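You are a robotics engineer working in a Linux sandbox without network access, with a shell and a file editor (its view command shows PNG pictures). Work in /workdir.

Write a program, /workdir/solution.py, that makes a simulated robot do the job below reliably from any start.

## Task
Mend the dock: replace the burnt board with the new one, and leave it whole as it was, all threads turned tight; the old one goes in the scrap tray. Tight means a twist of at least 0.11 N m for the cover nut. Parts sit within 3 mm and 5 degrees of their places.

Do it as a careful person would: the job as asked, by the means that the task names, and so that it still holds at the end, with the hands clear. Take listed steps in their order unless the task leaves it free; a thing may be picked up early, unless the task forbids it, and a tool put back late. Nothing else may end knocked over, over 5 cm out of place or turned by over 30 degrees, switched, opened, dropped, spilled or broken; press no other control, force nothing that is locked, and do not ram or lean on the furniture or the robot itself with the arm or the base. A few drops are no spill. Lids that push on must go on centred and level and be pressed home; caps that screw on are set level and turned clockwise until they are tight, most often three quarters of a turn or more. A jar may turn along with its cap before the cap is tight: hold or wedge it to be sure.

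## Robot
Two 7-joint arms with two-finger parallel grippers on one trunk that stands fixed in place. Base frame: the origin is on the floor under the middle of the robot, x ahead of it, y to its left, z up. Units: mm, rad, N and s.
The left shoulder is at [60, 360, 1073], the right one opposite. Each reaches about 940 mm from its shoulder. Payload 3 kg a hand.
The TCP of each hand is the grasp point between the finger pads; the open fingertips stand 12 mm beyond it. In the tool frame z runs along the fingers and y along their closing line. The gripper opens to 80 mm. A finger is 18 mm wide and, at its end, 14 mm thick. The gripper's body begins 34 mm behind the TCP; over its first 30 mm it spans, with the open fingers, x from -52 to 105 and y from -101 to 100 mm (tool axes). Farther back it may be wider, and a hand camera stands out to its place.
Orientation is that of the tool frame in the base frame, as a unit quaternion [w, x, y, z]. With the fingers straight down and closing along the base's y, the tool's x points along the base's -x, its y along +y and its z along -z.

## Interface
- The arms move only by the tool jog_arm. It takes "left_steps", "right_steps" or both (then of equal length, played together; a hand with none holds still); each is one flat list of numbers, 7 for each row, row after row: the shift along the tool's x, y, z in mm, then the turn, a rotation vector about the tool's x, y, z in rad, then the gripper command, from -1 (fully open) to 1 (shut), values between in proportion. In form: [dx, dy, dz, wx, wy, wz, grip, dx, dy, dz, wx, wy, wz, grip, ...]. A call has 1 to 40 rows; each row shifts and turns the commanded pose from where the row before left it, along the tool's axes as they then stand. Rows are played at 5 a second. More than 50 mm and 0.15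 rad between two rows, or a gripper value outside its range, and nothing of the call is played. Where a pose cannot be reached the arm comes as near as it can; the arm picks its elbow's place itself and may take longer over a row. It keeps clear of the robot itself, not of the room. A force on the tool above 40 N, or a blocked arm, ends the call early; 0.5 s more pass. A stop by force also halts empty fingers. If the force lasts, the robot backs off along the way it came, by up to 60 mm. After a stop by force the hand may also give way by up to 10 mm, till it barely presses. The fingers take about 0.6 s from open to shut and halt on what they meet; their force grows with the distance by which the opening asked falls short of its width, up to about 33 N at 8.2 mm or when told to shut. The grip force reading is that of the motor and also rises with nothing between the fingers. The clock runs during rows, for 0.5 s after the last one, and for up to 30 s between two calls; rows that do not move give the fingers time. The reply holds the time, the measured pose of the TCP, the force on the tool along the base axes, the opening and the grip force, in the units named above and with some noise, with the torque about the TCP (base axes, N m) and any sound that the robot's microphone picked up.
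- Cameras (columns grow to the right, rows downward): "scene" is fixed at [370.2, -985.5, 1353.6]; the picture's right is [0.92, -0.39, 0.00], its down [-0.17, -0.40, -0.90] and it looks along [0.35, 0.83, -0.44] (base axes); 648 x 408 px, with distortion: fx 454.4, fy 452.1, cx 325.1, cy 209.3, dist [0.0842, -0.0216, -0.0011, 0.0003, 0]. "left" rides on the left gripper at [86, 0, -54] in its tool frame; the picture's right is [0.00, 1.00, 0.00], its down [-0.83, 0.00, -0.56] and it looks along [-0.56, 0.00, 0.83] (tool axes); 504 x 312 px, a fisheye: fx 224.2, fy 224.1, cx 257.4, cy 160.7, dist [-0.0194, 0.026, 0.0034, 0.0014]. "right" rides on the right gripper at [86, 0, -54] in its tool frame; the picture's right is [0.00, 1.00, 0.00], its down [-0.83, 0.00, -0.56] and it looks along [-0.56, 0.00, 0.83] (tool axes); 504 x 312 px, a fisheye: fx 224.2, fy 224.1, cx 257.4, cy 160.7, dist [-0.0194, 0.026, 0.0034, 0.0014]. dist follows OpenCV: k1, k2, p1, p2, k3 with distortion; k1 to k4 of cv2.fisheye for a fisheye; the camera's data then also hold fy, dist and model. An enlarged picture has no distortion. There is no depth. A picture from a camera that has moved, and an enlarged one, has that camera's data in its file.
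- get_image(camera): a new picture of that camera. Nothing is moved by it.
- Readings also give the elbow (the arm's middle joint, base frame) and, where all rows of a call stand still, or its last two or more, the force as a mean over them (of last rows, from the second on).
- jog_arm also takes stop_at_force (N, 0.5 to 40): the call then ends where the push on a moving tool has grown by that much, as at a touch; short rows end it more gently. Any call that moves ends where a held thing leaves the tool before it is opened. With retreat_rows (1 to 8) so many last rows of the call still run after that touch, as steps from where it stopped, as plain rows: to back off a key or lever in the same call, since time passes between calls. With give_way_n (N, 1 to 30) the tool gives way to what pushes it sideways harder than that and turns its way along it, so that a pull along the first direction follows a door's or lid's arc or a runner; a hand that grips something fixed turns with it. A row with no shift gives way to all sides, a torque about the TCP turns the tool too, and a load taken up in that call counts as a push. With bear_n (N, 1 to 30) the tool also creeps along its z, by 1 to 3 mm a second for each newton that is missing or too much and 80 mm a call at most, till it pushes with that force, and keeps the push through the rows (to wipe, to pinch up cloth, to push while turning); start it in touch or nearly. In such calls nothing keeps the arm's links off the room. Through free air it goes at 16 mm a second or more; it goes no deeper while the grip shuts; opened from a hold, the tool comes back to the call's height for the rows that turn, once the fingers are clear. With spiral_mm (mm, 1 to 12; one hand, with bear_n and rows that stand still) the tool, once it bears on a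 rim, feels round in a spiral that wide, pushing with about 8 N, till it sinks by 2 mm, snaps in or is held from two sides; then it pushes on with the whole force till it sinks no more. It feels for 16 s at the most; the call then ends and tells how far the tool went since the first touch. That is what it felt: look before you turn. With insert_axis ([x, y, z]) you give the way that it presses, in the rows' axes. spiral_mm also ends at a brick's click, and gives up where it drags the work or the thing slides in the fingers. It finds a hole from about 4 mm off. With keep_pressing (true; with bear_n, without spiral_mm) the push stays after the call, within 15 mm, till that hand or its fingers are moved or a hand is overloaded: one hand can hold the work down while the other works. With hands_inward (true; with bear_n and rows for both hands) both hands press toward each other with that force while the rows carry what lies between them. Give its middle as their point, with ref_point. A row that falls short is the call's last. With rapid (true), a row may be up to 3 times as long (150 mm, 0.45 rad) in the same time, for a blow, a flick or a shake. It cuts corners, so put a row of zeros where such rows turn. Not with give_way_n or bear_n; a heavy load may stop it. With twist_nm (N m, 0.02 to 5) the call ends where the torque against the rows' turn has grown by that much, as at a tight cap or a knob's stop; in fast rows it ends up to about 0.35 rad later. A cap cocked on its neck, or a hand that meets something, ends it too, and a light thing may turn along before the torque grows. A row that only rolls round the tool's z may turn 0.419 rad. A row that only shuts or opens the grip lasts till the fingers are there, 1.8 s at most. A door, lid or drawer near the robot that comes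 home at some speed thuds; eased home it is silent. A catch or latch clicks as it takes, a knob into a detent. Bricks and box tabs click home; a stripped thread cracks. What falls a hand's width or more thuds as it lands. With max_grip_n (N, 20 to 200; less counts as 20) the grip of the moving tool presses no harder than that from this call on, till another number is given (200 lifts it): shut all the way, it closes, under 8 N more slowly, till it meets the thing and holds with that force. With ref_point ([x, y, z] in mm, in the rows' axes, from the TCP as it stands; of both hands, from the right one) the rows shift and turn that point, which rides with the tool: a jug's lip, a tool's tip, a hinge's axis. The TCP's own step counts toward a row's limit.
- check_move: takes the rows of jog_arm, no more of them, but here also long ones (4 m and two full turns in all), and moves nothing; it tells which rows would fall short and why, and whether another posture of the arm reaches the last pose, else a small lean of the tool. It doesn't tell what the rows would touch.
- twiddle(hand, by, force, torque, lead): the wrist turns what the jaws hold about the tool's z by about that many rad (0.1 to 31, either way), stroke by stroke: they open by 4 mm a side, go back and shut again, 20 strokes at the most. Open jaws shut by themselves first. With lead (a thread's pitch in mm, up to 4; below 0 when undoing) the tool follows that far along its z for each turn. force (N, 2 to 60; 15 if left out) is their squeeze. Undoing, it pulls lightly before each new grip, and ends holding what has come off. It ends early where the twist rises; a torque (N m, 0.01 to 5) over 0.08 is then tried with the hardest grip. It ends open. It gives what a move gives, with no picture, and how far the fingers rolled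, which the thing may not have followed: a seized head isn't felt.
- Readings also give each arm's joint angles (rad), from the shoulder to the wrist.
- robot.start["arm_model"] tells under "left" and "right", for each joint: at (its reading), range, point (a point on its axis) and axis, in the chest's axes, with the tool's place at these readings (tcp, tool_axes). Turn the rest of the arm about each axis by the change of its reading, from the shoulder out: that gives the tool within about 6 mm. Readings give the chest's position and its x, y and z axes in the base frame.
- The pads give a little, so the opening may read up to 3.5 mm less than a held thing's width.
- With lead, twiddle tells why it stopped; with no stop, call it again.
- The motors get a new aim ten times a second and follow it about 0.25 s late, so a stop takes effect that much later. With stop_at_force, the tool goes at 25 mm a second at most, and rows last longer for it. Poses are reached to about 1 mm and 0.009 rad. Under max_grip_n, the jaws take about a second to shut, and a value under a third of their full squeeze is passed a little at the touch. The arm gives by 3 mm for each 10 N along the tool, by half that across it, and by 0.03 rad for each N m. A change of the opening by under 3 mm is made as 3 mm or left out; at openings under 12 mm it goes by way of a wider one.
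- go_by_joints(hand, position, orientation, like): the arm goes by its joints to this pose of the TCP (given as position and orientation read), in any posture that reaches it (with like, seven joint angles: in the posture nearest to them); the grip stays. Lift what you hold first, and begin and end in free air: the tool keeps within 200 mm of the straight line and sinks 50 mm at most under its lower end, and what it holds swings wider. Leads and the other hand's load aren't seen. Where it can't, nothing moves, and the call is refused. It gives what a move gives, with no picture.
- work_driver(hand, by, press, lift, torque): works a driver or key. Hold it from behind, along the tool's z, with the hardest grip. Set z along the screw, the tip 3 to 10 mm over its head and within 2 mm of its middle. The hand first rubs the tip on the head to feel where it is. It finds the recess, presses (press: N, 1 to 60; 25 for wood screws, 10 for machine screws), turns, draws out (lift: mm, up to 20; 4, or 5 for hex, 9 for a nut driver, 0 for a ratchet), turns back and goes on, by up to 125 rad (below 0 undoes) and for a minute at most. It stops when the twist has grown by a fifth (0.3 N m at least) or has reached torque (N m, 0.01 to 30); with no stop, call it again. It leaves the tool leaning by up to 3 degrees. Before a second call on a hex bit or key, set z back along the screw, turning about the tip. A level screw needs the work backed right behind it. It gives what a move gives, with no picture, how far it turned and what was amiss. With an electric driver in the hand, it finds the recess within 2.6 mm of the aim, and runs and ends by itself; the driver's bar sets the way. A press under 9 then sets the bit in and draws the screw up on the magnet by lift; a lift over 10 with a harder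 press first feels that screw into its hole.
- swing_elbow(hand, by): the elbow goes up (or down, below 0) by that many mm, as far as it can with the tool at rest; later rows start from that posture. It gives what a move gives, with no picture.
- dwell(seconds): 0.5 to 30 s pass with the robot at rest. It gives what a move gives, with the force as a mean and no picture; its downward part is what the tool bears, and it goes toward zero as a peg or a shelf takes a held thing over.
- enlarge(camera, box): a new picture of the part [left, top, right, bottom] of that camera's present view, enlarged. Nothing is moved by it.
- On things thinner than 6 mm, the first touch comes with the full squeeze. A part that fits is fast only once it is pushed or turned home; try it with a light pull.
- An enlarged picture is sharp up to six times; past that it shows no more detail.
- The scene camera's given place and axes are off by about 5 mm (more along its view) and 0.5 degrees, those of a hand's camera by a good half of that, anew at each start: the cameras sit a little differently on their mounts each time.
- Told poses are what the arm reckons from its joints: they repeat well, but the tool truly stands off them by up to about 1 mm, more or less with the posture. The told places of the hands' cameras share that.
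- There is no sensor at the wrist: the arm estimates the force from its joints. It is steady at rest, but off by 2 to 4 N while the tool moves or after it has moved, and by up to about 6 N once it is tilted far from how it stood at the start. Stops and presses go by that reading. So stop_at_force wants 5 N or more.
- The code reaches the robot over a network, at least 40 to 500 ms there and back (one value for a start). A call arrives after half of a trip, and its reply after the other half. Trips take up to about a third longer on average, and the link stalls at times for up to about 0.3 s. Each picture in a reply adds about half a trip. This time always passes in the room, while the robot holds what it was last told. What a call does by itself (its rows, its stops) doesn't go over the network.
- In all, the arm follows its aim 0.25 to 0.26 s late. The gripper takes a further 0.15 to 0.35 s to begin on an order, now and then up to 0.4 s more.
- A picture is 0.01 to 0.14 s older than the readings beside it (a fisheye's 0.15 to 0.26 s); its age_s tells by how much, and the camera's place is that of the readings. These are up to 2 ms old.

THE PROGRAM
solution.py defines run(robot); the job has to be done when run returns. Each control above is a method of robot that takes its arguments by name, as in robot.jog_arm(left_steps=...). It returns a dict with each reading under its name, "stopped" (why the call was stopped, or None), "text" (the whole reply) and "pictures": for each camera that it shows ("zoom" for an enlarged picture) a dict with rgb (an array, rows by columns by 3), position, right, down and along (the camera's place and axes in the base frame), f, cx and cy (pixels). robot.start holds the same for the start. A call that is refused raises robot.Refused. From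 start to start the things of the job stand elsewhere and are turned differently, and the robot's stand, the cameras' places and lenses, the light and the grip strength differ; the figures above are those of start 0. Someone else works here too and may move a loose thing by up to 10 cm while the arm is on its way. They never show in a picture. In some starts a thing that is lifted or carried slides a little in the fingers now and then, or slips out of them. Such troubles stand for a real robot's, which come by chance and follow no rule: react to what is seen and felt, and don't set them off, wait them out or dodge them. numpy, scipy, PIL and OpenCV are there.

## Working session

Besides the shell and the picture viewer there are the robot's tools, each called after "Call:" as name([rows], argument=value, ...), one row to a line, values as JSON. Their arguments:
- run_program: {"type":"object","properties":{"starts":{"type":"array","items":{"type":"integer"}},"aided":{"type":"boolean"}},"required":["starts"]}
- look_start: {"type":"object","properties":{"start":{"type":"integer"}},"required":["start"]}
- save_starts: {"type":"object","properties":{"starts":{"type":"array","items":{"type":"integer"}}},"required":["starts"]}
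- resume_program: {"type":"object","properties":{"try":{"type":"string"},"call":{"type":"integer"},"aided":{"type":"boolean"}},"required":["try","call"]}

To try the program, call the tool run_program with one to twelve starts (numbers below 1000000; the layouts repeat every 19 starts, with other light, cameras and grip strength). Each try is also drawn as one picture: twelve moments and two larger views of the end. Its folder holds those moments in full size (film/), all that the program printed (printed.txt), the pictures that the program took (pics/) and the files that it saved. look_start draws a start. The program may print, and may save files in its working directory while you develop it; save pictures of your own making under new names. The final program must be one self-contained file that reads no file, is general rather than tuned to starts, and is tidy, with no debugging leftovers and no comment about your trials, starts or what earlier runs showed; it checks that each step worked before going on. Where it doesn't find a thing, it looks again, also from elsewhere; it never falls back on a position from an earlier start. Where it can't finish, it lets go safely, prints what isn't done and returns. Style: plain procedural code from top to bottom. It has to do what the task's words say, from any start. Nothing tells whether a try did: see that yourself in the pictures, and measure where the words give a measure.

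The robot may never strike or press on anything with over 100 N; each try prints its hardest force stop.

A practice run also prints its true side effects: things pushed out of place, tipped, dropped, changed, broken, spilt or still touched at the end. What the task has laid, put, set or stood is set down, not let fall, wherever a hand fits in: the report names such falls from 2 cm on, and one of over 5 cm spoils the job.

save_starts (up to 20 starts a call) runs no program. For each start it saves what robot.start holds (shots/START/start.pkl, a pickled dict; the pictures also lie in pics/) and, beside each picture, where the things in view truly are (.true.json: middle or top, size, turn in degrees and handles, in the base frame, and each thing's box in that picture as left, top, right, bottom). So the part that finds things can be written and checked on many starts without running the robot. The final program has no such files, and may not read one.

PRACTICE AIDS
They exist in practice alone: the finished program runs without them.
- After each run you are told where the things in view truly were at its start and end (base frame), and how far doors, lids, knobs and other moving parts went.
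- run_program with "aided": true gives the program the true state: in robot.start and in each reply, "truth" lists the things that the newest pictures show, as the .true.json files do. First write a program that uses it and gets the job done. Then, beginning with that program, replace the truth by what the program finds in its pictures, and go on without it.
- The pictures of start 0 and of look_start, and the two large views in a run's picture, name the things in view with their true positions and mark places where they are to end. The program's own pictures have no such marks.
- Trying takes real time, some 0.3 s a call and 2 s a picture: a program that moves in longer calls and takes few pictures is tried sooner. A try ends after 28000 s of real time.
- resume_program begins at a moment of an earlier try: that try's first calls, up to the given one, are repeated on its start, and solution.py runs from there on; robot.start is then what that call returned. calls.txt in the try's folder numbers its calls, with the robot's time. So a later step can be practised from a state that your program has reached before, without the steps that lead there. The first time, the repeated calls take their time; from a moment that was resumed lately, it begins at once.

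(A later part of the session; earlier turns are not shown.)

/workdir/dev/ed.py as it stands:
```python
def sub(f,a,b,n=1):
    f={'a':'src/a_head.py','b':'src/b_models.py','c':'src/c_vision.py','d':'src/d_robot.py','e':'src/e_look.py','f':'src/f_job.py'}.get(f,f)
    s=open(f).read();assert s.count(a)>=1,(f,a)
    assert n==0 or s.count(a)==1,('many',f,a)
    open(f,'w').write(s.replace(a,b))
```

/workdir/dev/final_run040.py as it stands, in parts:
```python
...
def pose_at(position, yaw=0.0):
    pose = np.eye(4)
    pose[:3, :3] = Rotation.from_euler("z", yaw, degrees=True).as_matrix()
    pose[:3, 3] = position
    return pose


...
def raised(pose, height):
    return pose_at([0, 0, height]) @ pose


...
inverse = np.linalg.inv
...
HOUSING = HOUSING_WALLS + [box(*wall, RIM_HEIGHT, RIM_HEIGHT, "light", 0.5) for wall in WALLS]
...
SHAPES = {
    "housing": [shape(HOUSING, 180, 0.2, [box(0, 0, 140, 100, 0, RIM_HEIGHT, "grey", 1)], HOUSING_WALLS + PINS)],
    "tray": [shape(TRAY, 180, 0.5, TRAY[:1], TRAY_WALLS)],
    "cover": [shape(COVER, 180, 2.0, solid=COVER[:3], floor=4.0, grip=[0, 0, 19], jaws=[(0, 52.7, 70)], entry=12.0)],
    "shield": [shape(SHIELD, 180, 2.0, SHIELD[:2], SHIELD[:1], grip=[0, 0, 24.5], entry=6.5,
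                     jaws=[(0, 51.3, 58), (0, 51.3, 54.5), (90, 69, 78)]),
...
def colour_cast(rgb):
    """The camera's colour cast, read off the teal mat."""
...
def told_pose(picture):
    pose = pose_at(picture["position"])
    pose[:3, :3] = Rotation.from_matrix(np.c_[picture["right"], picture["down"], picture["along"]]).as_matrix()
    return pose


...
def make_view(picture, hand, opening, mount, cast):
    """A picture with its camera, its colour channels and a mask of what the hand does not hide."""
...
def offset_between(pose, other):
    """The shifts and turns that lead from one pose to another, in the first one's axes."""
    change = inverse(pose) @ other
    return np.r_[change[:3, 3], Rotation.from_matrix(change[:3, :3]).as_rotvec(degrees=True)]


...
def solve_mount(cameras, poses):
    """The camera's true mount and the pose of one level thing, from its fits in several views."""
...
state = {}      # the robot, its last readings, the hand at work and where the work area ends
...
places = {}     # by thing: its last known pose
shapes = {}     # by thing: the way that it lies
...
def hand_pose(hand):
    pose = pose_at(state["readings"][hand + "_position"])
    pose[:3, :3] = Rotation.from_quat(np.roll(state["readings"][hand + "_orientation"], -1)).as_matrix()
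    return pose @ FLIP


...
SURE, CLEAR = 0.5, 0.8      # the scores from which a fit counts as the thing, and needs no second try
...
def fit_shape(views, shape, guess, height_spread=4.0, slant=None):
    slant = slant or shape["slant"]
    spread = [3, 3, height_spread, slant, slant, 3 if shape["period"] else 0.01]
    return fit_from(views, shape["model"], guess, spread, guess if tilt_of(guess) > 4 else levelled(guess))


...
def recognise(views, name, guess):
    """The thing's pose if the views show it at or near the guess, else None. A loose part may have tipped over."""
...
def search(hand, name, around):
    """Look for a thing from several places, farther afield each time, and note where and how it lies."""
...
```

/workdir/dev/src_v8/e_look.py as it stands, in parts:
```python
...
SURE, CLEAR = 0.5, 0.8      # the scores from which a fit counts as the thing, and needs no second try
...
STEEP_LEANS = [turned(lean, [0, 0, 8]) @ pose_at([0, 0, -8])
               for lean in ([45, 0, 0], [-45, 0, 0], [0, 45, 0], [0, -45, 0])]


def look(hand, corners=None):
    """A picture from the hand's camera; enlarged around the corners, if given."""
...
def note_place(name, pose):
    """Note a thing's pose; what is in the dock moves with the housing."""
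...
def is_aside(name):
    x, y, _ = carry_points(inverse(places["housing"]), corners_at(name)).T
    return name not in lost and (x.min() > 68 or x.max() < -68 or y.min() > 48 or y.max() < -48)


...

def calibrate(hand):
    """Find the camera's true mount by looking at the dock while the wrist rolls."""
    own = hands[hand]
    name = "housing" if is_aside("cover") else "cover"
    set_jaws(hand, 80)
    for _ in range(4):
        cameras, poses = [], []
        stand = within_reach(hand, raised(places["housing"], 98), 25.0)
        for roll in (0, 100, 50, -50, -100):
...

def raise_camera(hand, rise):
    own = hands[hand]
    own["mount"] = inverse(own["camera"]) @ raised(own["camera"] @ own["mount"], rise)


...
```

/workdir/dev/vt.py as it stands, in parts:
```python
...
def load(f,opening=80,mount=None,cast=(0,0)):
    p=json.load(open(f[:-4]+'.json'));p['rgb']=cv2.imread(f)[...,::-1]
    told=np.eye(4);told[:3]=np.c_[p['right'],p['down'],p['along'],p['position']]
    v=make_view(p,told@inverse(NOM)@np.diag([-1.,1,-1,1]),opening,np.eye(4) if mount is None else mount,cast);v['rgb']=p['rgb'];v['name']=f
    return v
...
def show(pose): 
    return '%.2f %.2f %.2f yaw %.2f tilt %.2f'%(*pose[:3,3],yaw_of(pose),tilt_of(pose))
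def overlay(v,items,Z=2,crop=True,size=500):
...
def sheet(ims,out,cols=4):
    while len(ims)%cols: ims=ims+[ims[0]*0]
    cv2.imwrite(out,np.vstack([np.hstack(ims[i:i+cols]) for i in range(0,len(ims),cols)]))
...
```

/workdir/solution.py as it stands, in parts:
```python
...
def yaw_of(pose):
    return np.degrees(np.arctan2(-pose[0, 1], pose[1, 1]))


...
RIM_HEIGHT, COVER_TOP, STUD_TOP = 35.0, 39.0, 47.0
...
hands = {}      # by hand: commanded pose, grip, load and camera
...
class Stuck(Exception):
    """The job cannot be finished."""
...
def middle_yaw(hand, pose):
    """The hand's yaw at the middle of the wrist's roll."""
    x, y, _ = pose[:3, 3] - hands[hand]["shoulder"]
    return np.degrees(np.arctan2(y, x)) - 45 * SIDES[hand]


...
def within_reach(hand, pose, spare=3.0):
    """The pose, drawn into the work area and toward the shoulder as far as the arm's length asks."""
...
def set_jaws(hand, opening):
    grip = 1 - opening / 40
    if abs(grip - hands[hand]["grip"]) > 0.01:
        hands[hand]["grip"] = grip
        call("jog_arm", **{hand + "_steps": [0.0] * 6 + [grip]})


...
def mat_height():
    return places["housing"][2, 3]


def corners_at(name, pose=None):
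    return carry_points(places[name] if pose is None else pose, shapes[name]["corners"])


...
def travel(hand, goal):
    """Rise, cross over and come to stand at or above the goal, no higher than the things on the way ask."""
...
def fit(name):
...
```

```bash
cd /workdir && cat dev/pl.py; cat src/b_models.py | sed -n 1,136p; ls shots | tr '\n' ' '
```

```text
# planning sandbox: load(run, n) sets places/hands
import sys
exec(open('/workdir/dev/vt.py').read())
for f in ('d_robot','e_look','f_job'): exec(open(f'/workdir/src/{f}.py').read())
def setup(run,n=-1):
    meta=runviews(run);m=meta[n]
    places.clear();places.update(m['places']);shapes.update({k:SHAPES[k][i] for k,i in m['shapes'].items()})
    for h in SIDES: hands[h]=dict(shoulder=np.array([60,360*SIDES[h],1073.]),aim=m['pose'],load=None)
    state.update({'working':m['hand'],'right end':min(places['tray'][1,3]-84,places['housing'][1,3]-170)})
    seats.update({"cover": pose_at([0, 0, RIM_HEIGHT]), "shield": pose_at([0, 0, 4.8]),"burnt board": pose_at([0, 0, 10]),"new board": pose_at([0, 0, 10]), "left nut": pose_at([-STUD_X, 0, COVER_TOP]),"right nut": pose_at([STUD_X, 0, COVER_TOP])})
    ns=[k['n'] for k in meta[:m['n']+1] if 'zoom' not in k['file']][-2:]
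    V=[mv(meta[k]) for k in ns];globals()['overview']=lambda *a,**k:(V.append(V.pop(0)),V[0])[1]
    globals()['use']=lambda h:h
    map_ground('left');return meta


# ---------------------------------------------------------------- part models
# A model is a list of convex solids in the part's own frame, z = 0 at its foot.
# A solid with a colour is looked for in the pictures; its weight tells how much it counts.

def prism(outline, low, high, colour, weight):
    """A solid: its corners, its faces as planes, and points on its edges with the two faces that meet there."""
    count = len(outline)
    corners = np.array([[*point, z] for z in (low, high) for point in outline], float)
    normals = unit(np.cross(np.roll(corners[:count], -1, 0) - corners[:count], [0, 0, 1]))
    planes = np.r_[np.c_[normals, (normals * corners[:count]).sum(axis=1)], [[0, 0, 1, high + 0.03], [0, 0, -1, -low]]]
    pairs = [(k, (k + 1) % count) for k in range(count)]
    edges = [(a, b, a, count + 1) for a, b in pairs] + [(count + a, count + b, a, count) for a, b in pairs]
    edges += [(b, count + b, a, b) for a, b in pairs if high - low > 2]
    rows = []
    for start, end, *faces in edges:
        way = corners[end] - corners[start]
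        steps = max(1, int(np.linalg.norm(way) / 2.5))
        rows += [[*(corners[start] + way * (k + 0.5) / steps), *unit(way), *faces] for k in range(steps)]
    rows = np.array(rows)
    return dict(corners=corners, planes=planes, points=rows[:, :3], tangents=rows[:, 3:6],
                faces=rows[:, 6:].astype(int), colour=colour, weight=weight)


def box(x, y, length, width, low, high, colour=None, weight=0.0):
    corners = np.array([[1, 1], [-1, 1], [-1, -1], [1, -1]]) * [length / 2, width / 2] + [x, y]
    return prism(corners, low, high, colour, weight)


def disc(x, y, diameter, low, high, colour=None, weight=0.0):
    """A round solid; oval if two diameters are given."""
    count = int(np.clip(np.max(diameter) * 2, 6, 24))
    angles = np.arange(count) * 2 * np.pi / count
    outline = np.c_[np.cos(angles), np.sin(angles)] * diameter / 2 / np.cos(np.pi / count)
    return prism(outline + [x, y], low, high, colour, weight)


def moved(model, pose):
    return [dict(solid, corners=carry_points(pose, solid["corners"]), points=carry_points(pose, solid["points"]),
                 tangents=solid["tangents"] @ pose[:3, :3].T,
                 planes=(solid["planes"] * [1, 1, 1, -1]) @ inverse(pose) * [1, 1, 1, -1]) for solid in model]


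def corners_of(model):
    return np.concatenate([solid["corners"] for solid in model])


def board_model(transformer, capacitors, marks):
    return ([box(0, 0, 60, 42, 0, 1.6, "pcb", 2),
             box(-3, 0, 19.8, 19.8, 1.6, 15.4, transformer, 2),
             box(-3, 0, 20.3, 6.7, 1.6, 15.8, "no " + transformer, 0.5),
             box(-23, -6, 8.8, 18, 1.6, 8.2, "white", 1.5)]
            + [disc(19, y, 7.6, 1.6, 11.8) for y in (-12, -2)]
            + [disc(19, y, 7.6, 11.9, 11.9, capacitors, 0.4) for y in (-12, -2)]
            + [disc(x, 16, 4, 1.6, 1.6, "no pcb", 0.1) for x in (-25, 25)] + marks)


def can_model(length, width, height):
    return [box(0, 0, length, width, 0, height - 0.1), box(0, 0, length, width, height, height, "grey", 1)]


STUD_X, HOLE_PITCH, THREAD_PITCH, MAT_THICKNESS, PAD_THICKNESS = 56.0, 7.92, 0.8, 8.0, 8.0
RIM_HEIGHT, COVER_TOP, STUD_TOP = 35.0, 39.0, 47.0

NUT = [disc(0, 0, 18, 2.5, 11, "black", 1), disc(0, 0, 13, 0, 2.5), disc(0, 0, 5.6, 11, 11, "dark", 0.1)]
FALLEN_NUT = [NUT[0], disc(0, 0, 13, 0, 2.5, "black", 0.3), NUT[2], disc(0, 0, 5.6, -0.05, -0.05, "dark", 0.1)]
STUD = [disc(0, 0, 5, 0, 7.2, "light", 1), disc(0, 0, 3.1, 7.2, 8, "light", 0.2)]
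COVER = ([box(0, 0, 140, 100, 0, 4, "cover", 3)]
         + [box(0, y, 55, 12, 4, 22) for y in (-20.5, 20.5)]
         + [box(x, 0, 3.2, 8.2, 4, 4.5, "gold", 0.25) for x in (-12, -4, 4, 12)])
SCORCH = [disc(8, -5.3, (40, 29.4), 1.6, 1.65, "brown"), disc(9.5, -5, (35, 25), 1.6, 1.7, "black")]
HOLES = np.array([[HOLE_PITCH * i, HOLE_PITCH * j, 27.05] for j in range(-2, 3) for i in range(-3, 4)])
SHIELD = can_model(69.2, 51.4, 27) + [disc(x, y, 1.9, z, z, "dark", 0.04) for x, y, z in HOLES]
WALLS = [(0, 48.5, 134, 3), (0, -48.5, 134, 3), (68.5, 0, 3, 94), (-68.5, 0, 3, 94)]
POSTS = [disc(x, 0, size, 0, top) for x in (-STUD_X, STUD_X) for size, top in ((12, RIM_HEIGHT), (5, STUD_TOP))]
PINS = [disc(x, y, 3, 0, 17) for x in (-25, 25) for y in (-16, 16)]
HOUSING_WALLS = [box(*wall, 0, RIM_HEIGHT - 0.1) for wall in WALLS] + POSTS
HOUSING = HOUSING_WALLS + [box(*wall, RIM_HEIGHT, RIM_HEIGHT, "light", 0.5) for wall in WALLS]
TRAY = [box(0, 0, 115.5, 100, 21, 23.5, "red", 1), box(0, 0, 110, 95, 0, 21, "red", 0.5)]
TRAY_WALLS = [box(*wall, 0, 24) for wall in ((0, 47.5, 115, 5), (0, -47.5, 115, 5), (55, 0, 5, 100), (-55, 0, 5, 100))]
TRAY_FLOOR = np.array([52.0, 45.0, 4.0])


def shape(model, period, slant, rough=None, solid=None, floor=0.0, doubt=0.0, **handling):
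    """One way in which a thing can lie.

    model: what is fitted; rough: what is searched for from afar; solid: what the hand keeps clear of;
    period: the turn after which it looks the same, 0 if round; slant: how far from level it is looked for;
    floor: the height that the fingertips stay above; doubt: what is taken off its score against the other ways.
    Handling: grip, the grasp point; jaws, for each way to close on it the turn, the width and the opening;
    entry, its way down into its seat; tipping, the grasp point and the hand's last lean for turning it over.
    """
    solid = solid or model[:4]
    return dict(handling, model=model, period=period, slant=slant, rough=rough or model, floor=floor, doubt=doubt,
                corners=corners_of(solid), points=np.concatenate([part["points"] for part in solid]), solid=solid)


def board_shapes(transformer, capacitors, marks):
    model = board_model(transformer, capacitors, marks)
    underside = [box(0, 0, 42, 60, 14, 15.6, "pcb", 1), box(0, 0, 20, 20, 0, 14),
                 box(0, 0, 16, 16, 15.7, 15.7, "pcb", 2)]
    return [shape(model, 360, 5.0, solid=model[:6], floor=1.6, grip=[-3, 0, 16.5], jaws=[(0, 19.5, 31)], entry=7.0),
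            shape(underside, 180, 5.0, doubt=0.25, grip=[0, 0, 19], jaws=[(0, 59.5, 72), (90, 41.5, 52)],
                  tipping=([-12, 0, 18], 80))]


def fallen_shield(length, width, height, jaws, tipping):
    return shape(can_model(length, width, height), 180, 2.0, doubt=0.25, grip=[0, 0, height - 1],
                 jaws=jaws, tipping=([0, 0, height - 4], tipping))


NUT_JAWS = [(0, 16.6, 30), (0, 16.6, 23)]
NUT_SHAPES = [shape(NUT, 0, 0.1, solid=NUT[:2], grip=[0, 0, 13.5], jaws=NUT_JAWS, entry=3.0),
              shape(moved(FALLEN_NUT, turned([0, 180, 0], [0, 0, 11])), 0, 0.1, doubt=0.02,
                    grip=[0, 0, 13], jaws=NUT_JAWS, tipping=([0, 0, 15.7], 50)),
              shape(moved(FALLEN_NUT, turned([0, -90, 0], [6.75, 0, 9])), 360, 0.5, doubt=0.02,
                    grip=[0, 0, 14], jaws=[(0, 17, 30), (90, 10.5, 24)], tipping=([-4, 0, 15.7], 50)),
              shape(moved(FALLEN_NUT, turned([0, -45, 0], [4.8, 0, 4.6])), 360, 0.5, doubt=0.03,
                    grip=[0, 0, 14], jaws=NUT_JAWS, tipping=([-4, 0, 15.7], 12))]

# By thing: how it lies the right way up, then how else it may lie after a fall.
SHAPES = {
    "housing": [shape(HOUSING, 180, 0.2, [box(0, 0, 140, 100, 0, RIM_HEIGHT, "grey", 1)], HOUSING_WALLS + PINS)],
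    "tray": [shape(TRAY, 180, 0.5, TRAY[:1], TRAY_WALLS)],
    "cover": [shape(COVER, 180, 2.0, solid=COVER[:3], floor=4.0, grip=[0, 0, 19], jaws=[(0, 52.7, 70)], entry=12.0)],
    "shield": [shape(SHIELD, 180, 2.0, SHIELD[:2], SHIELD[:1], grip=[0, 0, 24.5], entry=6.5,
                     jaws=[(0, 51.3, 58), (0, 51.3, 54.5), (90, 69, 78)]),
               fallen_shield(51.4, 69.2, 27, [(0, 69, 79), (90, 51.3, 58)], 56),
               fallen_shield(27, 69.2, 51.4, [(0, 69, 79), (90, 26.8, 36)], 50),
               fallen_shield(27, 51.4, 69.2, [(0, 51.3, 64), (90, 26.8, 36)], 50)],
    "burnt board": board_shapes("brown", "black", SCORCH),
    "new board": board_shapes("yellow", "blue", []),
    "left nut": NUT_SHAPES,
    "right nut": NUT_SHAPES,
}
0 1 10 11 12 13 14 15 16 17 18 2 3 4 5 6 7 8 9 
```

Call:
save_starts(starts=[95,100])

```text
shots/95: start.pkl, pics/000_scene.true.json, pics/000_right.true.json, pics/000_left.true.json
shots/100: start.pkl, pics/000_scene.true.json, pics/000_right.true.json, pics/000_left.true.json
```

```bash
cd /workdir && cat dev/vt.py; cat dev/build.sh; cat dev/lg.sh; cat src/a_head.py
```

```text
import sys,json,time,glob,os,pickle
for f in ('a_head','b_models','c_vision'): exec(open(f'/workdir/src/{f}.py').read())
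np.set_printoptions(precision=2,suppress=True,linewidth=200)
a_=np.radians(34.26)
NOM=np.eye(4);NOM[:3]=np.c_[[0,1,0],[-np.cos(a_),0,-np.sin(a_)],[-np.sin(a_),0,np.cos(a_)],[86,0,-54]]
def load(f,opening=80,mount=None,cast=(0,0)):
    p=json.load(open(f[:-4]+'.json'));p['rgb']=cv2.imread(f)[...,::-1]
    told=np.eye(4);told[:3]=np.c_[p['right'],p['down'],p['along'],p['position']]
    v=make_view(p,told@inverse(NOM)@np.diag([-1.,1,-1,1]),opening,np.eye(4) if mount is None else mount,cast);v['rgb']=p['rgb'];v['name']=f
    return v
def P1(n): return glob.glob(f'/workdir/runs/0*_start1/pics/{n:03d}_[zl]*.png')[0]
def show(pose): 
    return '%.2f %.2f %.2f yaw %.2f tilt %.2f'%(*pose[:3,3],yaw_of(pose),tilt_of(pose))
def overlay(v,items,Z=2,crop=True,size=500):
    im=v['rgb'][...,::-1].astype(np.float32);im=255*(im/255)**0.7
    im[v['seen']<1]*=[1,0.6,1]
    im=cv2.resize(im.astype(np.uint8),None,fx=Z,fy=Z,interpolation=cv2.INTER_CUBIC);al=[]
    for model,pose in items:
        pts=edge_samples(model,eye_in(v,pose))[0];px=(to_pixels(v,carry_points(pose,pts))+0.5)*Z-0.5;al.append(px)
        for q in px: cv2.circle(im,(int(q[0]*16),int(q[1]*16)),20,(0,0,255),-1,cv2.LINE_AA,4)
    if crop and al:
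        al=np.concatenate(al);lo=np.maximum(al.min(0)-25,0);hi=np.minimum(al.max(0)+25,im.shape[1::-1]);c=(lo+hi)/2;r=max((hi-lo).max()/2,20)
        M=np.array([[size/2/r,0,size/2-c[0]*size/2/r],[0,size/2/r,size/2-c[1]*size/2/r]]);im=cv2.warpAffine(im,M,(size,size),flags=cv2.INTER_AREA)
    cv2.putText(im,v['name'].split('/')[-3][-7:]+'/'+v['name'].split('/')[-1][:-4],(3,14),0,0.45,(0,255,255),1)
    return im
def sheet(ims,out,cols=4):
    while len(ims)%cols: ims=ims+[ims[0]*0]
    cv2.imwrite(out,np.vstack([np.hstack(ims[i:i+cols]) for i in range(0,len(ims),cols)]))
def ortho(v,pose,z,span,res=10,gam=0.7):
    sx,sy=span
    X,Y=np.meshgrid(np.arange(-sx*res,sx*res+1)/res,np.arange(sy*res,-sy*res-1,-1)/res)
    px=to_pixels(v,carry_points(pose,np.stack([X,Y,X*0+z],-1)))
    im=cv2.remap(v['rgb'][...,::-1].copy(),px.astype(np.float32),None,cv2.INTER_CUBIC)
    im=(255*(im/255.)**gam).astype(np.uint8)
    for x in range(-(sx//5)*5,sx+1,5):
        for y in range(-(sy//5)*5,sy+1,5):
            cv2.circle(im,(int((x+sx)*res),int((sy-y)*res)),2 if x%10==0 and y%10==0 else 1,(0,0,255) if x and y else (255,255,0),-1)
    return im
def resid(vs,model,poses):
    out={}
    for v,pose in zip(vs,poses):
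        m=match_edges(v,model,pose,1.2);e=-edge_errors([m],pose)
        for p,ee,t in zip(m['points'],e,m['trust']):
            if t<0.5: continue
            for k,s in enumerate(model):
                d=s['planes'][:-2,:3]@p-s['planes'][:-2,3]
                if s['weight'] and abs(d.max())<0.01 and s['low']-.001<=p[2]<=s['high']+.001:
                    n=s['normals'][d.argmax()];side=['+x','+y','-x','-y'][int(np.round(np.arctan2(n[1],n[0])/np.pi*2))%4]
                    lv='T' if abs(p[2]-s['high'])<.001 else 'B' if abs(p[2]-s['low'])<.001 else 'V'
                    out.setdefault((k if len(model)<30 or k<2 else 2,s['colour']),{}).setdefault(side+lv if lv!='V' else 'V',[]).append(ee)
    for k in sorted(out): print('  ',k,' '.join('%s %.2f(%d)'%(a,np.median(b),len(b)) for a,b in sorted(out[k].items())))

def runviews(run):
    d=f'/workdir/runs/{run}';meta=pickle.load(open(d+'/meta.pkl','rb'))
    fs=sorted(f for f in glob.glob(d+'/pics/*.png'))
    js={f:json.load(open(f[:-4]+'.json')) for f in fs}
    fs=[f for f in fs if not f.split('/')[-1].startswith('000_')]
    k=0
    for m in meta:
        while k<len(fs) and not (np.allclose(js[fs[k]]['position'],m['told'][:3,3],atol=0.06) and np.allclose(js[fs[k]]['along'],m['told'][:3,2],atol=2e-3)): k+=1
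        m['file']=fs[k] if k<len(fs) else None;k+=1
    return meta
def mv(m):
    f=m['file'];p=json.load(open(f[:-4]+'.json'));p['rgb']=cv2.imread(f)[...,::-1]
    v=make_view(p,m['pose'],m['width'],m['mount'],m['cast']);v['rgb']=p['rgb'];v['name']=f[:-4]+' v%d.png'%m['n']
    return v
def masked(m):
    v=mv(m)
    if m['load']:
        for solid in SHAPES[m['load']][m.get('lshape',0)]['solid']: v=hide(v,carry_points(m['pose']@m['hold'],solid['corners']*1.04))
    return v
def model_of(name):
    if name=='stud': return STUD
    n,_,k=name.partition('#');return SHAPES[n][int(k or 0)]['model']
#!/bin/bash
cd /workdir; cat src/[a-f]_*.py > final.py
if [ "$1" = final ]; then cp final.py solution.py; else cat final.py dev/dbg.py $2 > solution.py; fi
python3 -c "import ast;ast.parse(open('solution.py').read())" && python3 -c "exec(open('solution.py').read())" && wc -l final.py
#!/bin/bash
# lg.sh RUN [from_time] [to_time]
awk -v a=${2:-0} -v b=${3:-99999} '{t=$1+0; if (t>0) last=t; if (last>=a && last<=b) print}' runs/$1/log.txt | sed -e 's/stopped in row [0-9]* ([a-z]* hand): the force on the tool changed by as much as was asked; the commanded pose now lies on the row.s line, as far along as the tool got \[\]/touch/' -e 's/stopped in row [0-9]* ([a-z]* hand): //' -e 's/; the commanded pose is now the measured one \[\]//' | cut -c1-170
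"""Mend the dock: open it, scrap the burnt board, fit the new one, close it and tighten the nuts.

Parts are found by fitting simple solid models to the pictures of the hand cameras.
Lengths are in mm and angles in degrees; a pose is a 4 x 4 matrix in the base frame.
"""
import re

import cv2
import numpy as np
from scipy.optimize import least_squares
from scipy.spatial.transform import Rotation


# ---------------------------------------------------------------- geometry

def unit(vectors):
    return vectors / (np.linalg.norm(vectors, axis=-1, keepdims=True) + 1e-9)


def pose_at(position, yaw=0.0):
    pose = np.eye(4)
    pose[:3, :3] = Rotation.from_euler("z", yaw, degrees=True).as_matrix()
    pose[:3, 3] = position
    return pose


def turned(rotation_vector, position=(0, 0, 0)):
    pose = pose_at(position)
    pose[:3, :3] = Rotation.from_rotvec(rotation_vector, degrees=True).as_matrix()
    return pose


def carry_points(pose, points):
    return np.asarray(points, float) @ pose[:3, :3].T + pose[:3, 3]


def raised(pose, height):
    return pose_at([0, 0, height]) @ pose


def wrap(angle, period=360.0):
    return (angle + period / 2) % period - period / 2


def yaw_of(pose):
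    return np.degrees(np.arctan2(-pose[0, 1], pose[1, 1]))


def tilt_of(pose):
    return np.degrees(np.arccos(min(1.0, abs(pose[2, 2]))))


def levelled(pose):
    return pose_at(pose[:3, 3], yaw_of(pose))


def apart(pose, other):
    return np.linalg.norm(pose[:2, 3] - other[:2, 3])


inverse = np.linalg.inv
```

```bash
cd /workdir && cat > dev/t15.py <<'E'
exec(open('/workdir/dev/pl.py').read())
S=pickle.load(open('shots/95/start.pkl','rb'))
state['readings']=S
cam=inverse(hand_pose('right'))@told_pose(S['pictures']['right']);cast=colour_cast(np.asarray(S['pictures']['right']['rgb']))
print('cast',cast, 'left', colour_cast(np.asarray(S['pictures']['left']['rgb'])))
T=json.load(open('shots/95/pics/000_scene.true.json'));print(json.dumps(T)[:1500])
def view(n,mount=np.eye(4)):
    f=f'/workdir/runs/040_start95/pics/{n}_zoom.png';p=json.load(open(f[:-4]+'.json'));p['rgb']=cv2.imread(f)[...,::-1]
    # the hand from the camera's place: upright, yaw from the look direction
    return p,f
for n in (179,182,184,186,188,190): 
    p,f=view(n);print(n,p['position'],p['along'],p['right'],p['f'],p['cx'],p['cy'],p['rgb'].shape)
print(cam)
E
python3 dev/t15.py
```

```text
cast [-0.02  0.01] left [ 0.   -0.03]
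{"time_s": 0.0, "things": [{"name": "dock housing", "centre": [756.0, 119.0, 881.0], "size": [140.0, 100.0, 47.0], "yaw": -96.0, "tilt": 0, "foot_top_z": [858.0, 905.0], "box": [210, 289, 321, 333]}, {"name": "new board", "centre": [849.0, 306.0, 866.0], "size": [60.0, 42.0, 16.0], "yaw": 170.0, "tilt": 0, "foot_top_z": [858.0, 874.0], "box": [101, 314, 143, 340]}, {"name": "dock cover", "centre": [756.0, 119.0, 904.0], "size": [140.0, 100.0, 22.0], "yaw": -96.0, "tilt": 0, "foot_top_z": [893.0, 915.0], "box": [209, 269, 322, 310]}, {"name": "cover nut", "centre": [762.0, 175.0, 902.0], "size": [18.0, 18.0, 11.0], "yaw": -96.0, "tilt": 0, "foot_top_z": [897.0, 908.0], "box": [227, 286, 240, 297]}, {"name": "cover nut", "centre": [749.0, 64.0, 902.0], "size": [18.0, 18.0, 11.0], "yaw": -96.0, "tilt": 0, "foot_top_z": [897.0, 908.0], "box": [290, 272, 301, 281]}, {"name": "scrap tray", "top": [764.0, -65.0, 862.0], "size": [104.0, 90.0], "yaw": -91.0}, {"name": "scrap tray", "centre": [764.0, -65.0, 870.0], "size": [115.0, 100.0, 24.0], "yaw": -91.0, "tilt": 0, "foot_top_z": [858.0, 882.0], "box": [303, 258, 384, 296]}, {"name": "foam pad", "centre": [767.0, 263.0, 862.0], "size": [80.0, 30.0, 8.0], "yaw": -91.0, "tilt": 0, "foot_top_z": [858.0, 866.0], "box": [147, 321, 210, 350]}, {"name": "dock leaflet", "centre": [783.0, -472.0, 983.0], "size": [420.0, 193.0, 265.0], "yaw": -88.0, "tilt": 0, "foot_top_z": [850.0, 1115.0], "box": [369, 123, 538, 272]}]}
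179 [681.2, -4.9, 1011.9] [0.1037, 0.5551, -0.8253] [-0.9833, 0.1819, -0.0011] 491.8 461.8 162.2 (504, 504, 3)
182 [782.9, 79.4, 1012.6] [-0.5585, 0.005, -0.8295] [-0.0106, -1.0, 0.0012] 265.1 382.5 399.0 (504, 504, 3)
184 [752.1, 13.7, 1012.1] [-0.3601, 0.4308, -0.8274] [-0.7694, -0.6387, 0.0024] 317.9 445.3 332.7 (504, 504, 3)
186 [621.9, 37.0, 1011.7] [0.4907, 0.2814, -0.8247] [-0.4973, 0.8676, 0.0003] 441.7 240.1 149.6 (504, 504, 3)
188 [615.5, 109.8, 1011.9] [0.5301, -0.1942, -0.8253] [0.3479, 0.9375, 0.003] 403.0 87.6 186.0 (504, 504, 3)
190 [681.5, -4.7, 1012.6] [0.0986, 0.5532, -0.8273] [-0.9827, 0.1851, 0.0067] 489.6 463.5 159.0 (504, 504, 3)
[[  0.     0.83   0.56 -86.7 ]
 [  1.    -0.     0.    -0.2 ]
 [  0.     0.56  -0.83  55.6 ]
 [  0.     0.     0.     1.  ]]
```

```bash
cd /workdir && cat > dev/t15.py <<'E'
exec(open('/workdir/dev/pl.py').read())
S=pickle.load(open('shots/95/start.pkl','rb'))
state['readings']=S
cam=inverse(hand_pose('right'))@told_pose(S['pictures']['right']);cast=colour_cast(np.asarray(S['pictures']['right']['rgb']))
def view(n,mount=np.eye(4)):
    f=f'/workdir/runs/040_start95/pics/{n}_zoom.png';p=json.load(open(f[:-4]+'.json'));p['rgb']=cv2.imread(f)[...,::-1]
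    v=make_view(p,told_pose(p)@inverse(cam),80,mount,cast);v['rgb']=p['rgb'];v['name']=f
    return v
shapes.update({name: ways[0] for name, ways in SHAPES.items()})
places['housing']=pose_at([756,119,858],84);places['cover']=pose_at([756,500,858],84)
if __name__=='__main__':
  ims=[]
  for rnd in ((179,182,184,186,188),(190,192,194,196,198),(201,203,205,207,209),(211,213,215,217,219)):
    cams=[];poses=[]
    for n in rnd:
        v=view(n);p0,s0=fit_shape([v],shapes['housing'],places['housing']);p=recognise([v],'housing',places['housing'])
        print(n,show(p0),'%.2f'%s0,'->',None if p is None else show(p))
        if p is not None: cams.append(v['told']);poses.append(p)
        if len(ims)<10: ims.append(overlay(v,[(HOUSING,p0 if p is None else p)],size=400))
    if len(poses)>=3:
        pose,mount,mis=solve_mount(cams,poses);print(show(pose),offset_between(np.eye(4),mount),mis)
        print(np.array([offset_between(pose,c@mount@inverse(c)@p) for c,p in zip(cams,poses)]))
  sheet(ims,'/tmp/o.png',5)
E
OMP_NUM_THREADS=1 python3 dev/t15.py
```

```text
179 755.63 122.92 856.36 yaw 83.66 tilt 0.33 0.52 -> 755.63 122.92 856.36 yaw 83.66 tilt 0.33
182 756.83 119.64 866.44 yaw 83.65 tilt 0.20 0.93 -> 756.83 119.64 866.44 yaw 83.65 tilt 0.20
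184 761.44 121.62 853.52 yaw 83.58 tilt 0.34 0.56 -> 761.44 121.62 853.52 yaw 83.58 tilt 0.34
186 760.13 121.54 854.91 yaw 83.89 tilt 0.77 0.52 -> 760.13 121.54 854.91 yaw 83.89 tilt 0.77
188 752.71 120.60 866.71 yaw 83.60 tilt 0.21 0.89 -> 752.71 120.60 866.71 yaw 83.60 tilt 0.21
758.20 120.78 857.45 yaw 83.68 tilt 0.06 [ 0.62 -1.52 -1.34 -0.24 -0.18 -0.15] 9.807345608279661
[[ 0.52  2.92 -0.05 -0.06  0.09  0.  ]
 [-1.17 -0.13  9.53  0.44 -0.24 -0.01]
 [ 0.29 -4.07 -3.04 -0.32 -0.23 -0.08]
 [ 0.21 -0.73 -1.62  0.35 -0.25  0.24]
 [-0.37  6.79  9.81 -0.36  0.44 -0.06]]
190 755.94 122.99 856.36 yaw 83.58 tilt 0.40 0.52 -> 755.94 122.99 856.36 yaw 83.58 tilt 0.40
192 756.71 119.51 866.30 yaw 83.65 tilt 0.21 0.93 -> 756.71 119.51 866.30 yaw 83.65 tilt 0.21
194 756.00 118.30 866.71 yaw 83.62 tilt 0.24 0.96 -> 756.00 118.30 866.71 yaw 83.62 tilt 0.24
196 760.52 121.06 854.61 yaw 83.79 tilt 0.50 0.51 -> 760.52 121.06 854.61 yaw 83.79 tilt 0.50
198 763.25 113.52 852.24 yaw 83.59 tilt 0.16 0.54 -> 763.25 113.52 852.24 yaw 83.59 tilt 0.16
759.27 117.95 859.01 yaw 83.59 tilt 0.14 [-2.53 -2.35 -3.93 -0.39  0.23  0.22] 9.769658949351196
[[ 1.38  2.29 -0.06  0.25  0.03 -0.06]
 [ 3.33 -0.24  9.19  0.41  0.31  0.01]
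 [-0.93 -0.24  9.77  0.39 -0.23 -0.02]
 [-0.04  0.53 -1.35  0.2  -0.6   0.15]
 [-4.94 -1.1  -3.61 -0.57  0.   -0.05]]
201 755.69 122.94 856.36 yaw 83.64 tilt 0.39 0.51 -> 755.69 122.94 856.36 yaw 83.64 tilt 0.39
203 756.83 119.51 866.61 yaw 83.64 tilt 0.23 0.93 -> 756.83 119.51 866.61 yaw 83.64 tilt 0.23
205 761.55 121.44 853.27 yaw 83.66 tilt 0.29 0.55 -> 761.55 121.44 853.27 yaw 83.66 tilt 0.29
207 760.54 120.84 854.09 yaw 83.79 tilt 0.76 0.50 -> 760.54 120.84 854.09 yaw 83.79 tilt 0.76
209 762.97 113.48 852.15 yaw 83.50 tilt 0.26 0.53 -> 762.97 113.48 852.15 yaw 83.50 tilt 0.26
759.79 119.21 854.29 yaw 83.65 tilt 0.09 [-0.13 -3.25 -1.65 -0.21  0.11  0.07] 11.878027303247904
[[ 0.26  4.95  2.01  0.26  0.09 -0.01]
 [ 0.09 -0.08 11.88  0.32  0.06 -0.01]
 [ 0.15 -3.51 -1.37 -0.13 -0.05  0.02]
 [ 0.13  2.03 -0.05  0.57 -0.31  0.14]
 [-4.38 -0.93 -1.96 -0.3   0.18 -0.14]]
211 755.90 122.49 856.74 yaw 83.60 tilt 0.47 0.52 -> 755.90 122.49 856.74 yaw 83.60 tilt 0.47
213 756.65 119.69 866.44 yaw 83.64 tilt 0.21 0.93 -> 756.65 119.69 866.44 yaw 83.64 tilt 0.21
215 761.62 121.81 853.79 yaw 83.58 tilt 0.51 0.54 -> 761.62 121.81 853.79 yaw 83.58 tilt 0.51
217 760.06 121.48 854.50 yaw 83.97 tilt 0.83 0.51 -> 760.06 121.48 854.50 yaw 83.97 tilt 0.83
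219 752.76 120.39 866.98 yaw 83.60 tilt 0.21 0.89 -> 752.76 120.39 866.98 yaw 83.60 tilt 0.21
758.01 120.76 857.65 yaw 83.64 tilt 0.05 [ 0.66 -1.73 -1.18 -0.3  -0.14 -0.09] 9.838186415083328
[[ 0.23  2.6  -0.03 -0.08  0.22 -0.05]
 [-1.31 -0.1   9.06  0.51 -0.18 -0.  ]
 [ 0.42 -4.23 -3.23 -0.39 -0.39 -0.06]
 [ 0.36 -0.82 -2.3   0.44 -0.31  0.32]
 [-0.39  6.4   9.84 -0.42  0.41 -0.05]]
```

View /tmp/o.png

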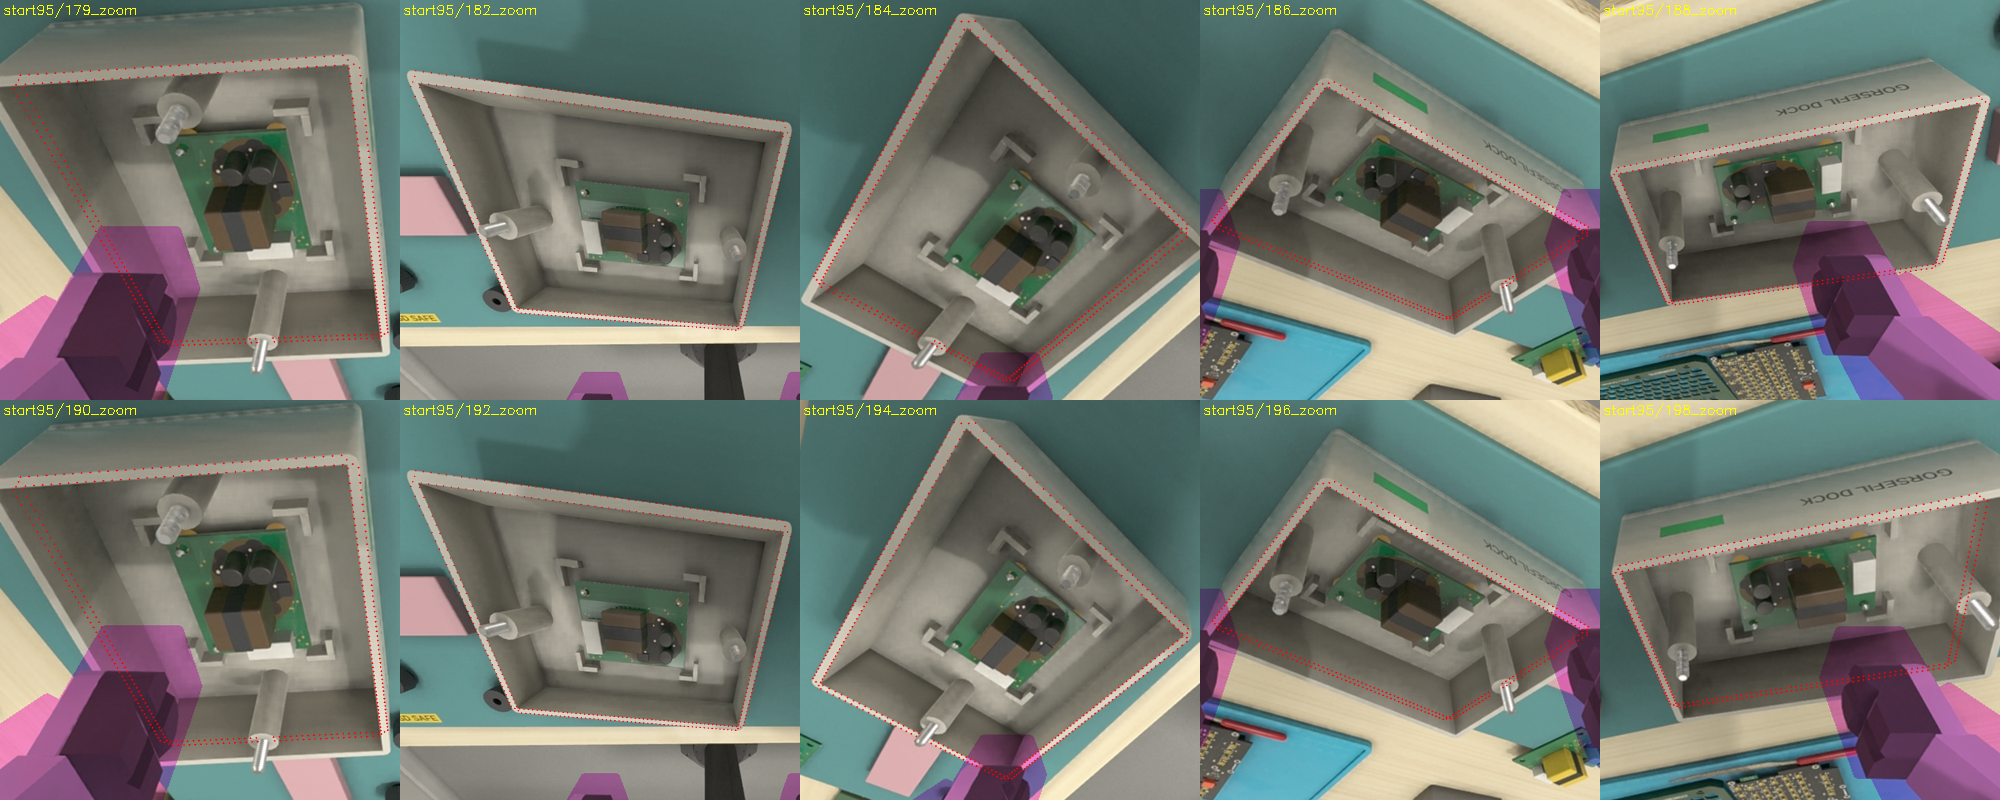

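```bash
cd /workdir && python3 - <<'E'
import glob,re,numpy as np
out={}
for f in sorted(glob.glob('runs/0[23]*/log.txt')):
    L=open(f).read().split('\n');inside=False;cur={}
    for l in L:
        if '> calibrate' in l: inside=True;hand=l.split()[3];cur={}
        elif inside and 'solve_mount' in l:
            inside=False
            for v,(nm,s) in cur.items(): out.setdefault((hand,nm),[]).append(s)
            out.setdefault((hand,'misfit'),[]).append(float(l.strip().rstrip(')').split()[-1]))
        elif inside:
            m=re.search(r'fit v(\d+) (\S+) .* s([\d.]+)',l)
            if m: cur[m[1]]=(m[2],float(m[3]))
        m=re.search(r'raise_camera (\w+) (\S+)',l)
        if m and abs(float(m[2]))>0: out.setdefault((m[1],'rise'),[]).append(float(m[2]))
for k,v in out.items(): print(k,len(v),np.percentile(v,[0,1,5,25,50,75,95,100]).round(2))
E
cat > dev/t16.py <<'E'
src=open('/workdir/dev/t15.py').read().split("if __name__")[0];exec(src)
def multi(view,name,rises):
    best=None,0;n=0
    for rise in rises:
        n+=1;best=max(best,fit_shape([view],shapes[name],raised(places[name],rise)),key=lambda f:f[1])
        if best[1]>CLEAR: break
    return best,n
rng=np.random.default_rng(1)
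true=np.eye(4)
for k in range(14):
    err=np.r_[rng.normal(0,4,2),rng.normal(0,7)] if k else np.zeros(3)
    # take out the known error, then put in a made-up one
    m=inverse(cam)@pose_at([1.5,0,-8.5] if k else [0,0,0])@cam@pose_at(err)
    row=[]
    t=time.time()
    for n in (179,182,184,186,188):
        (p,s),c=multi(view(n,m),'housing',(0,7,-7,14,-14));row.append('%.2f/%d z%.0f'%(s,c,p[2,3]))
    print(err,row,'%.1fs'%(time.time()-t))
E
OMP_NUM_THREADS=1 python3 dev/t16.py
```

```text
('left', 'cover') 300 [0.32 0.38 0.67 0.83 0.89 0.92 0.95 0.97]
('left', 'misfit') 60 [0.17 0.19 0.26 0.33 0.38 0.48 0.6  0.62]
('left', 'rise') 60 [-6.21 -6.04 -4.73 -2.07 -0.75  0.69  2.92  5.25]
('right', 'housing') 30 [0.82 0.82 0.83 0.88 0.93 0.96 0.97 0.97]
('right', 'misfit') 14 [0.15 0.16 0.19 0.23 0.27 0.34 0.43 0.46]
('right', 'rise') 14 [-3.63 -3.56 -3.3  -1.22  0.28  2.26  4.97  6.73]
('right', 'cover') 40 [0.38 0.45 0.64 0.82 0.89 0.95 0.98 0.99]
[0. 0. 0.] ['0.90/2 z867', '0.93/1 z866', '0.96/2 z867', '0.82/2 z867', '0.89/1 z867'] 1.2s
[1.38 3.29 2.31] ['0.90/1 z859', '0.93/1 z858', '0.96/1 z858', '0.82/1 z859', '0.89/1 z858'] 0.8s
[-5.21  3.62  3.12] ['0.90/1 z858', '0.93/1 z857', '0.96/1 z858', '0.78/5 z858', '0.88/1 z858'] 1.3s
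[-2.15  2.32  2.55] ['0.91/1 z858', '0.93/1 z857', '0.96/1 z857', '0.82/1 z858', '0.89/1 z857'] 0.9s
[1.18 0.11 3.83] ['0.90/1 z856', '0.93/1 z855', '0.95/1 z855', '0.81/1 z856', '0.88/1 z855'] 0.8s
[-2.95 -0.65 -3.37] ['0.90/1 z861', '0.93/1 z860', '0.96/1 z861', '0.83/1 z861', '0.88/1 z861'] 0.8s
[ 2.4   0.16 -2.05] ['0.90/1 z860', '0.93/1 z860', '0.96/1 z860', '0.83/1 z860', '0.89/1 z860'] 0.8s
[-3.13 -1.03  0.06] ['0.90/1 z858', '0.93/1 z857', '0.96/1 z858', '0.81/1 z858', '0.88/1 z858'] 0.8s
[-1.1   5.18  7.05] ['0.90/1 z856', '0.93/1 z855', '0.96/1 z855', '0.81/1 z856', '0.89/1 z855'] 0.8s
[-10.84  -7.56  -1.22] ['0.84/1 z855', '0.49/5 z855', '0.90/4 z855', '0.48/5 z842', '0.85/1 z855'] 2.2s
[-1.69  0.85  1.52] ['0.91/1 z858', '0.93/1 z857', '0.96/1 z857', '0.82/1 z858', '0.89/1 z857'] 0.8s
[ 8.47 -4.45 -2.64] ['0.52/5 z860', '0.93/1 z858', '0.93/1 z858', '0.79/5 z858', '0.87/2 z858'] 2.0s
[8.17 2.59 4.64] ['0.85/3 z856', '0.93/2 z856', '0.52/5 z843', '0.80/5 z856', '0.88/1 z856'] 2.4s
[-2.06 -6.59  1.17] ['0.88/1 z854', '0.93/1 z853', '0.91/1 z854', '0.76/5 z854', '0.87/1 z854'] 1.3s
```

```bash
cd /workdir && cat dev/ed.py && python3 - <<'E'
exec(open('dev/ed.py').read())
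s=open('src/e_look.py').read()
a=s.index('def calibrate(hand):');b=s.index('def raise_camera')
new='''def fit_uncalibrated(view, name):
    """The best fit near a thing's place, in a view from a camera that may sit well off its told place."""
    best = places[name], 0.0
    for error in CAMERA_ERRORS:
        best = max(best, fit_shape([view], shapes[name], pose_at(error) @ places[name]), key=lambda fit: fit[1])
        if best[1] >= CLEAR:
            break
    return best


def calibrate(hand):
    """Find the camera's true mount by looking at the dock while the wrist rolls."""
    own, known = hands[hand], dict(places)
    name = "housing" if is_aside("cover") else "cover"
    set_jaws(hand, 80)
    for _ in range(4):
        fits, stand = [], within_reach(hand, raised(places["housing"], 98), 25.0)
        for roll in (0, 100, 50, -50, -100):
            travel(hand, pose_at(stand[:3, 3], middle_yaw(hand, stand) + roll))
            view = look(hand, corners_at(name))
            fits.append((view["told"], *fit_uncalibrated(view, name)))
        enough = max(SURE, max(score for _, _, score in fits) - 0.25)
        sightings = [(camera, pose) for camera, pose, score in fits if score >= enough]
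        if len(sightings) >= 3:
            pose, mount, misfit = solve_mount(*zip(*sightings))
            if misfit < 1.5:
                break
        search(hand, name, places[name][:3, 3])
        pose = places[name]
        places.update(known)
        note_place("housing", pose_at([*pose[:2, 3], mat_height()], yaw_of(pose)))
    else:
        raise Stuck(f"the {hand} camera could not be calibrated")
    housing = raised(pose, -RIM_HEIGHT if name == "cover" else 0)
    rise = mat_height() - housing[2, 3] if any(other["calibrated"] for other in hands.values()) else 0.0
    own.update(mount=mount, calibrated=True)
    raise_camera(hand, rise)
    note_place("housing", raised(housing, rise))


'''
s=s[:a]+new+s[b:]
s=s.replace('''               for lean in ([45, 0, 0], [-45, 0, 0], [0, 45, 0], [0, -45, 0])]
''','''               for lean in ([45, 0, 0], [-45, 0, 0], [0, 45, 0], [0, -45, 0])]
CAMERA_ERRORS = [(0, 0, 0), (0, 0, 7), (0, 0, -7), (7, 0, 0), (-7, 0, 0), (0, 7, 0), (0, -7, 0), (0, 0, 14), (0, 0, -14)]
''')
open('src/e_look.py','w').write(s)
E
awk 'length>120' src/*.py; sed -n 38,60p runs/040_start100/calls.txt; ls runs | tail -5; cat runs/041*/solution.py | head -40; cat runs/041*/printed.txt | cut -c1-400 | head -40
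```

```text
def sub(f,a,b,n=1):
    f={'a':'src/a_head.py','b':'src/b_models.py','c':'src/c_vision.py','d':'src/d_robot.py','e':'src/e_look.py','f':'src/f_job.py'}.get(f,f)
    s=open(f).read();assert s.count(a)>=1,(f,a)
    assert n==0 or s.count(a)==1,('many',f,a)
    open(f,'w').write(s.replace(a,b))
CAMERA_ERRORS = [(0, 0, 0), (0, 0, 7), (0, 0, -7), (7, 0, 0), (-7, 0, 0), (0, 7, 0), (0, -7, 0), (0, 0, 14), (0, 0, -14)]
38 73.4 s jog_arm
39 73.5 s enlarge
40 75.0 s jog_arm
41 77.0 s jog_arm
42 78.4 s jog_arm
43 79.8 s jog_arm
44 81.4 s jog_arm
45 83.4 s jog_arm
46 147.3 s twiddle
47 222.0 s twiddle
48 266.6 s twiddle
49 268.7 s jog_arm
50 269.5 s jog_arm
51 270.6 s jog_arm
52 271.4 s jog_arm
53 272.4 s jog_arm
54 273.2 s jog_arm
55 274.4 s jog_arm
56 275.3 s jog_arm
57 284.8 s go_by_joints
58 292.0 s jog_arm
59 300.6 s jog_arm
60 304.0 s jog_arm
040_start97
040_start98
040_start99
041_start100
042_start100
def run(robot):
    s = robot.start
    print(s["stopped"], s["left_position"], s["left_orientation"], s["left_joint angles"], s["left_elbow"], s["left_width"], s["left_force"])
    print(s["text"][:900])
None [612.2, 125.4, 925.9] [0.003, 0.936, -0.352, -0.001] [1.552, 1.646, -1.742, 1.908, 1.59, 1.763, 2.075] [147.0, 44.9, 1063.0] 17.0 [-2.1, -0.5, -0.4]
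clock: 268.7
left_position: [612.2, 125.4, 925.9]
left_orientation: [0.003, 0.936, -0.352, -0.001]
left_force: [-2.1, -0.5, -0.4]
left_torque: [-0.01, -0.18, -0.07]
left_width: 17.0
left_finger_force: 27.9
left_joint angles: [1.552, 1.646, -1.742, 1.908, 1.59, 1.763, 2.075]
left_elbow: [147.0, 44.9, 1063.0]
left hand out of reach, approached as far as the arm can: row 6 (row 6: joint 7 at its end (1 is at the shoulder); short by 3.0 mm and 0.122 rad)
right_position: [450.0, -499.7, 1202.4]
right_orientation: [0.0, 0.0, 1.0, 0.0]
right_force: [1.4, 0.7, 0.6]
right_torque: [0.0, 0.13, 0.01]
right_width: 80.0
right_finger_force: 0.1
right_joint angles: [0.023, -0.485, -0.291, 2.197, -0.136, 1.412, -0.216]
right_elbow: [-17.1, -385.0, 1388.9]
left joints allow a turn about the tool's z of: [5.585, 0.0]
chest position: [0.0, 0.0, 1072.9]
chest axes: [[1.0, -0.0001, 0.0], [0.0001, 1.0, 0.0], [
```

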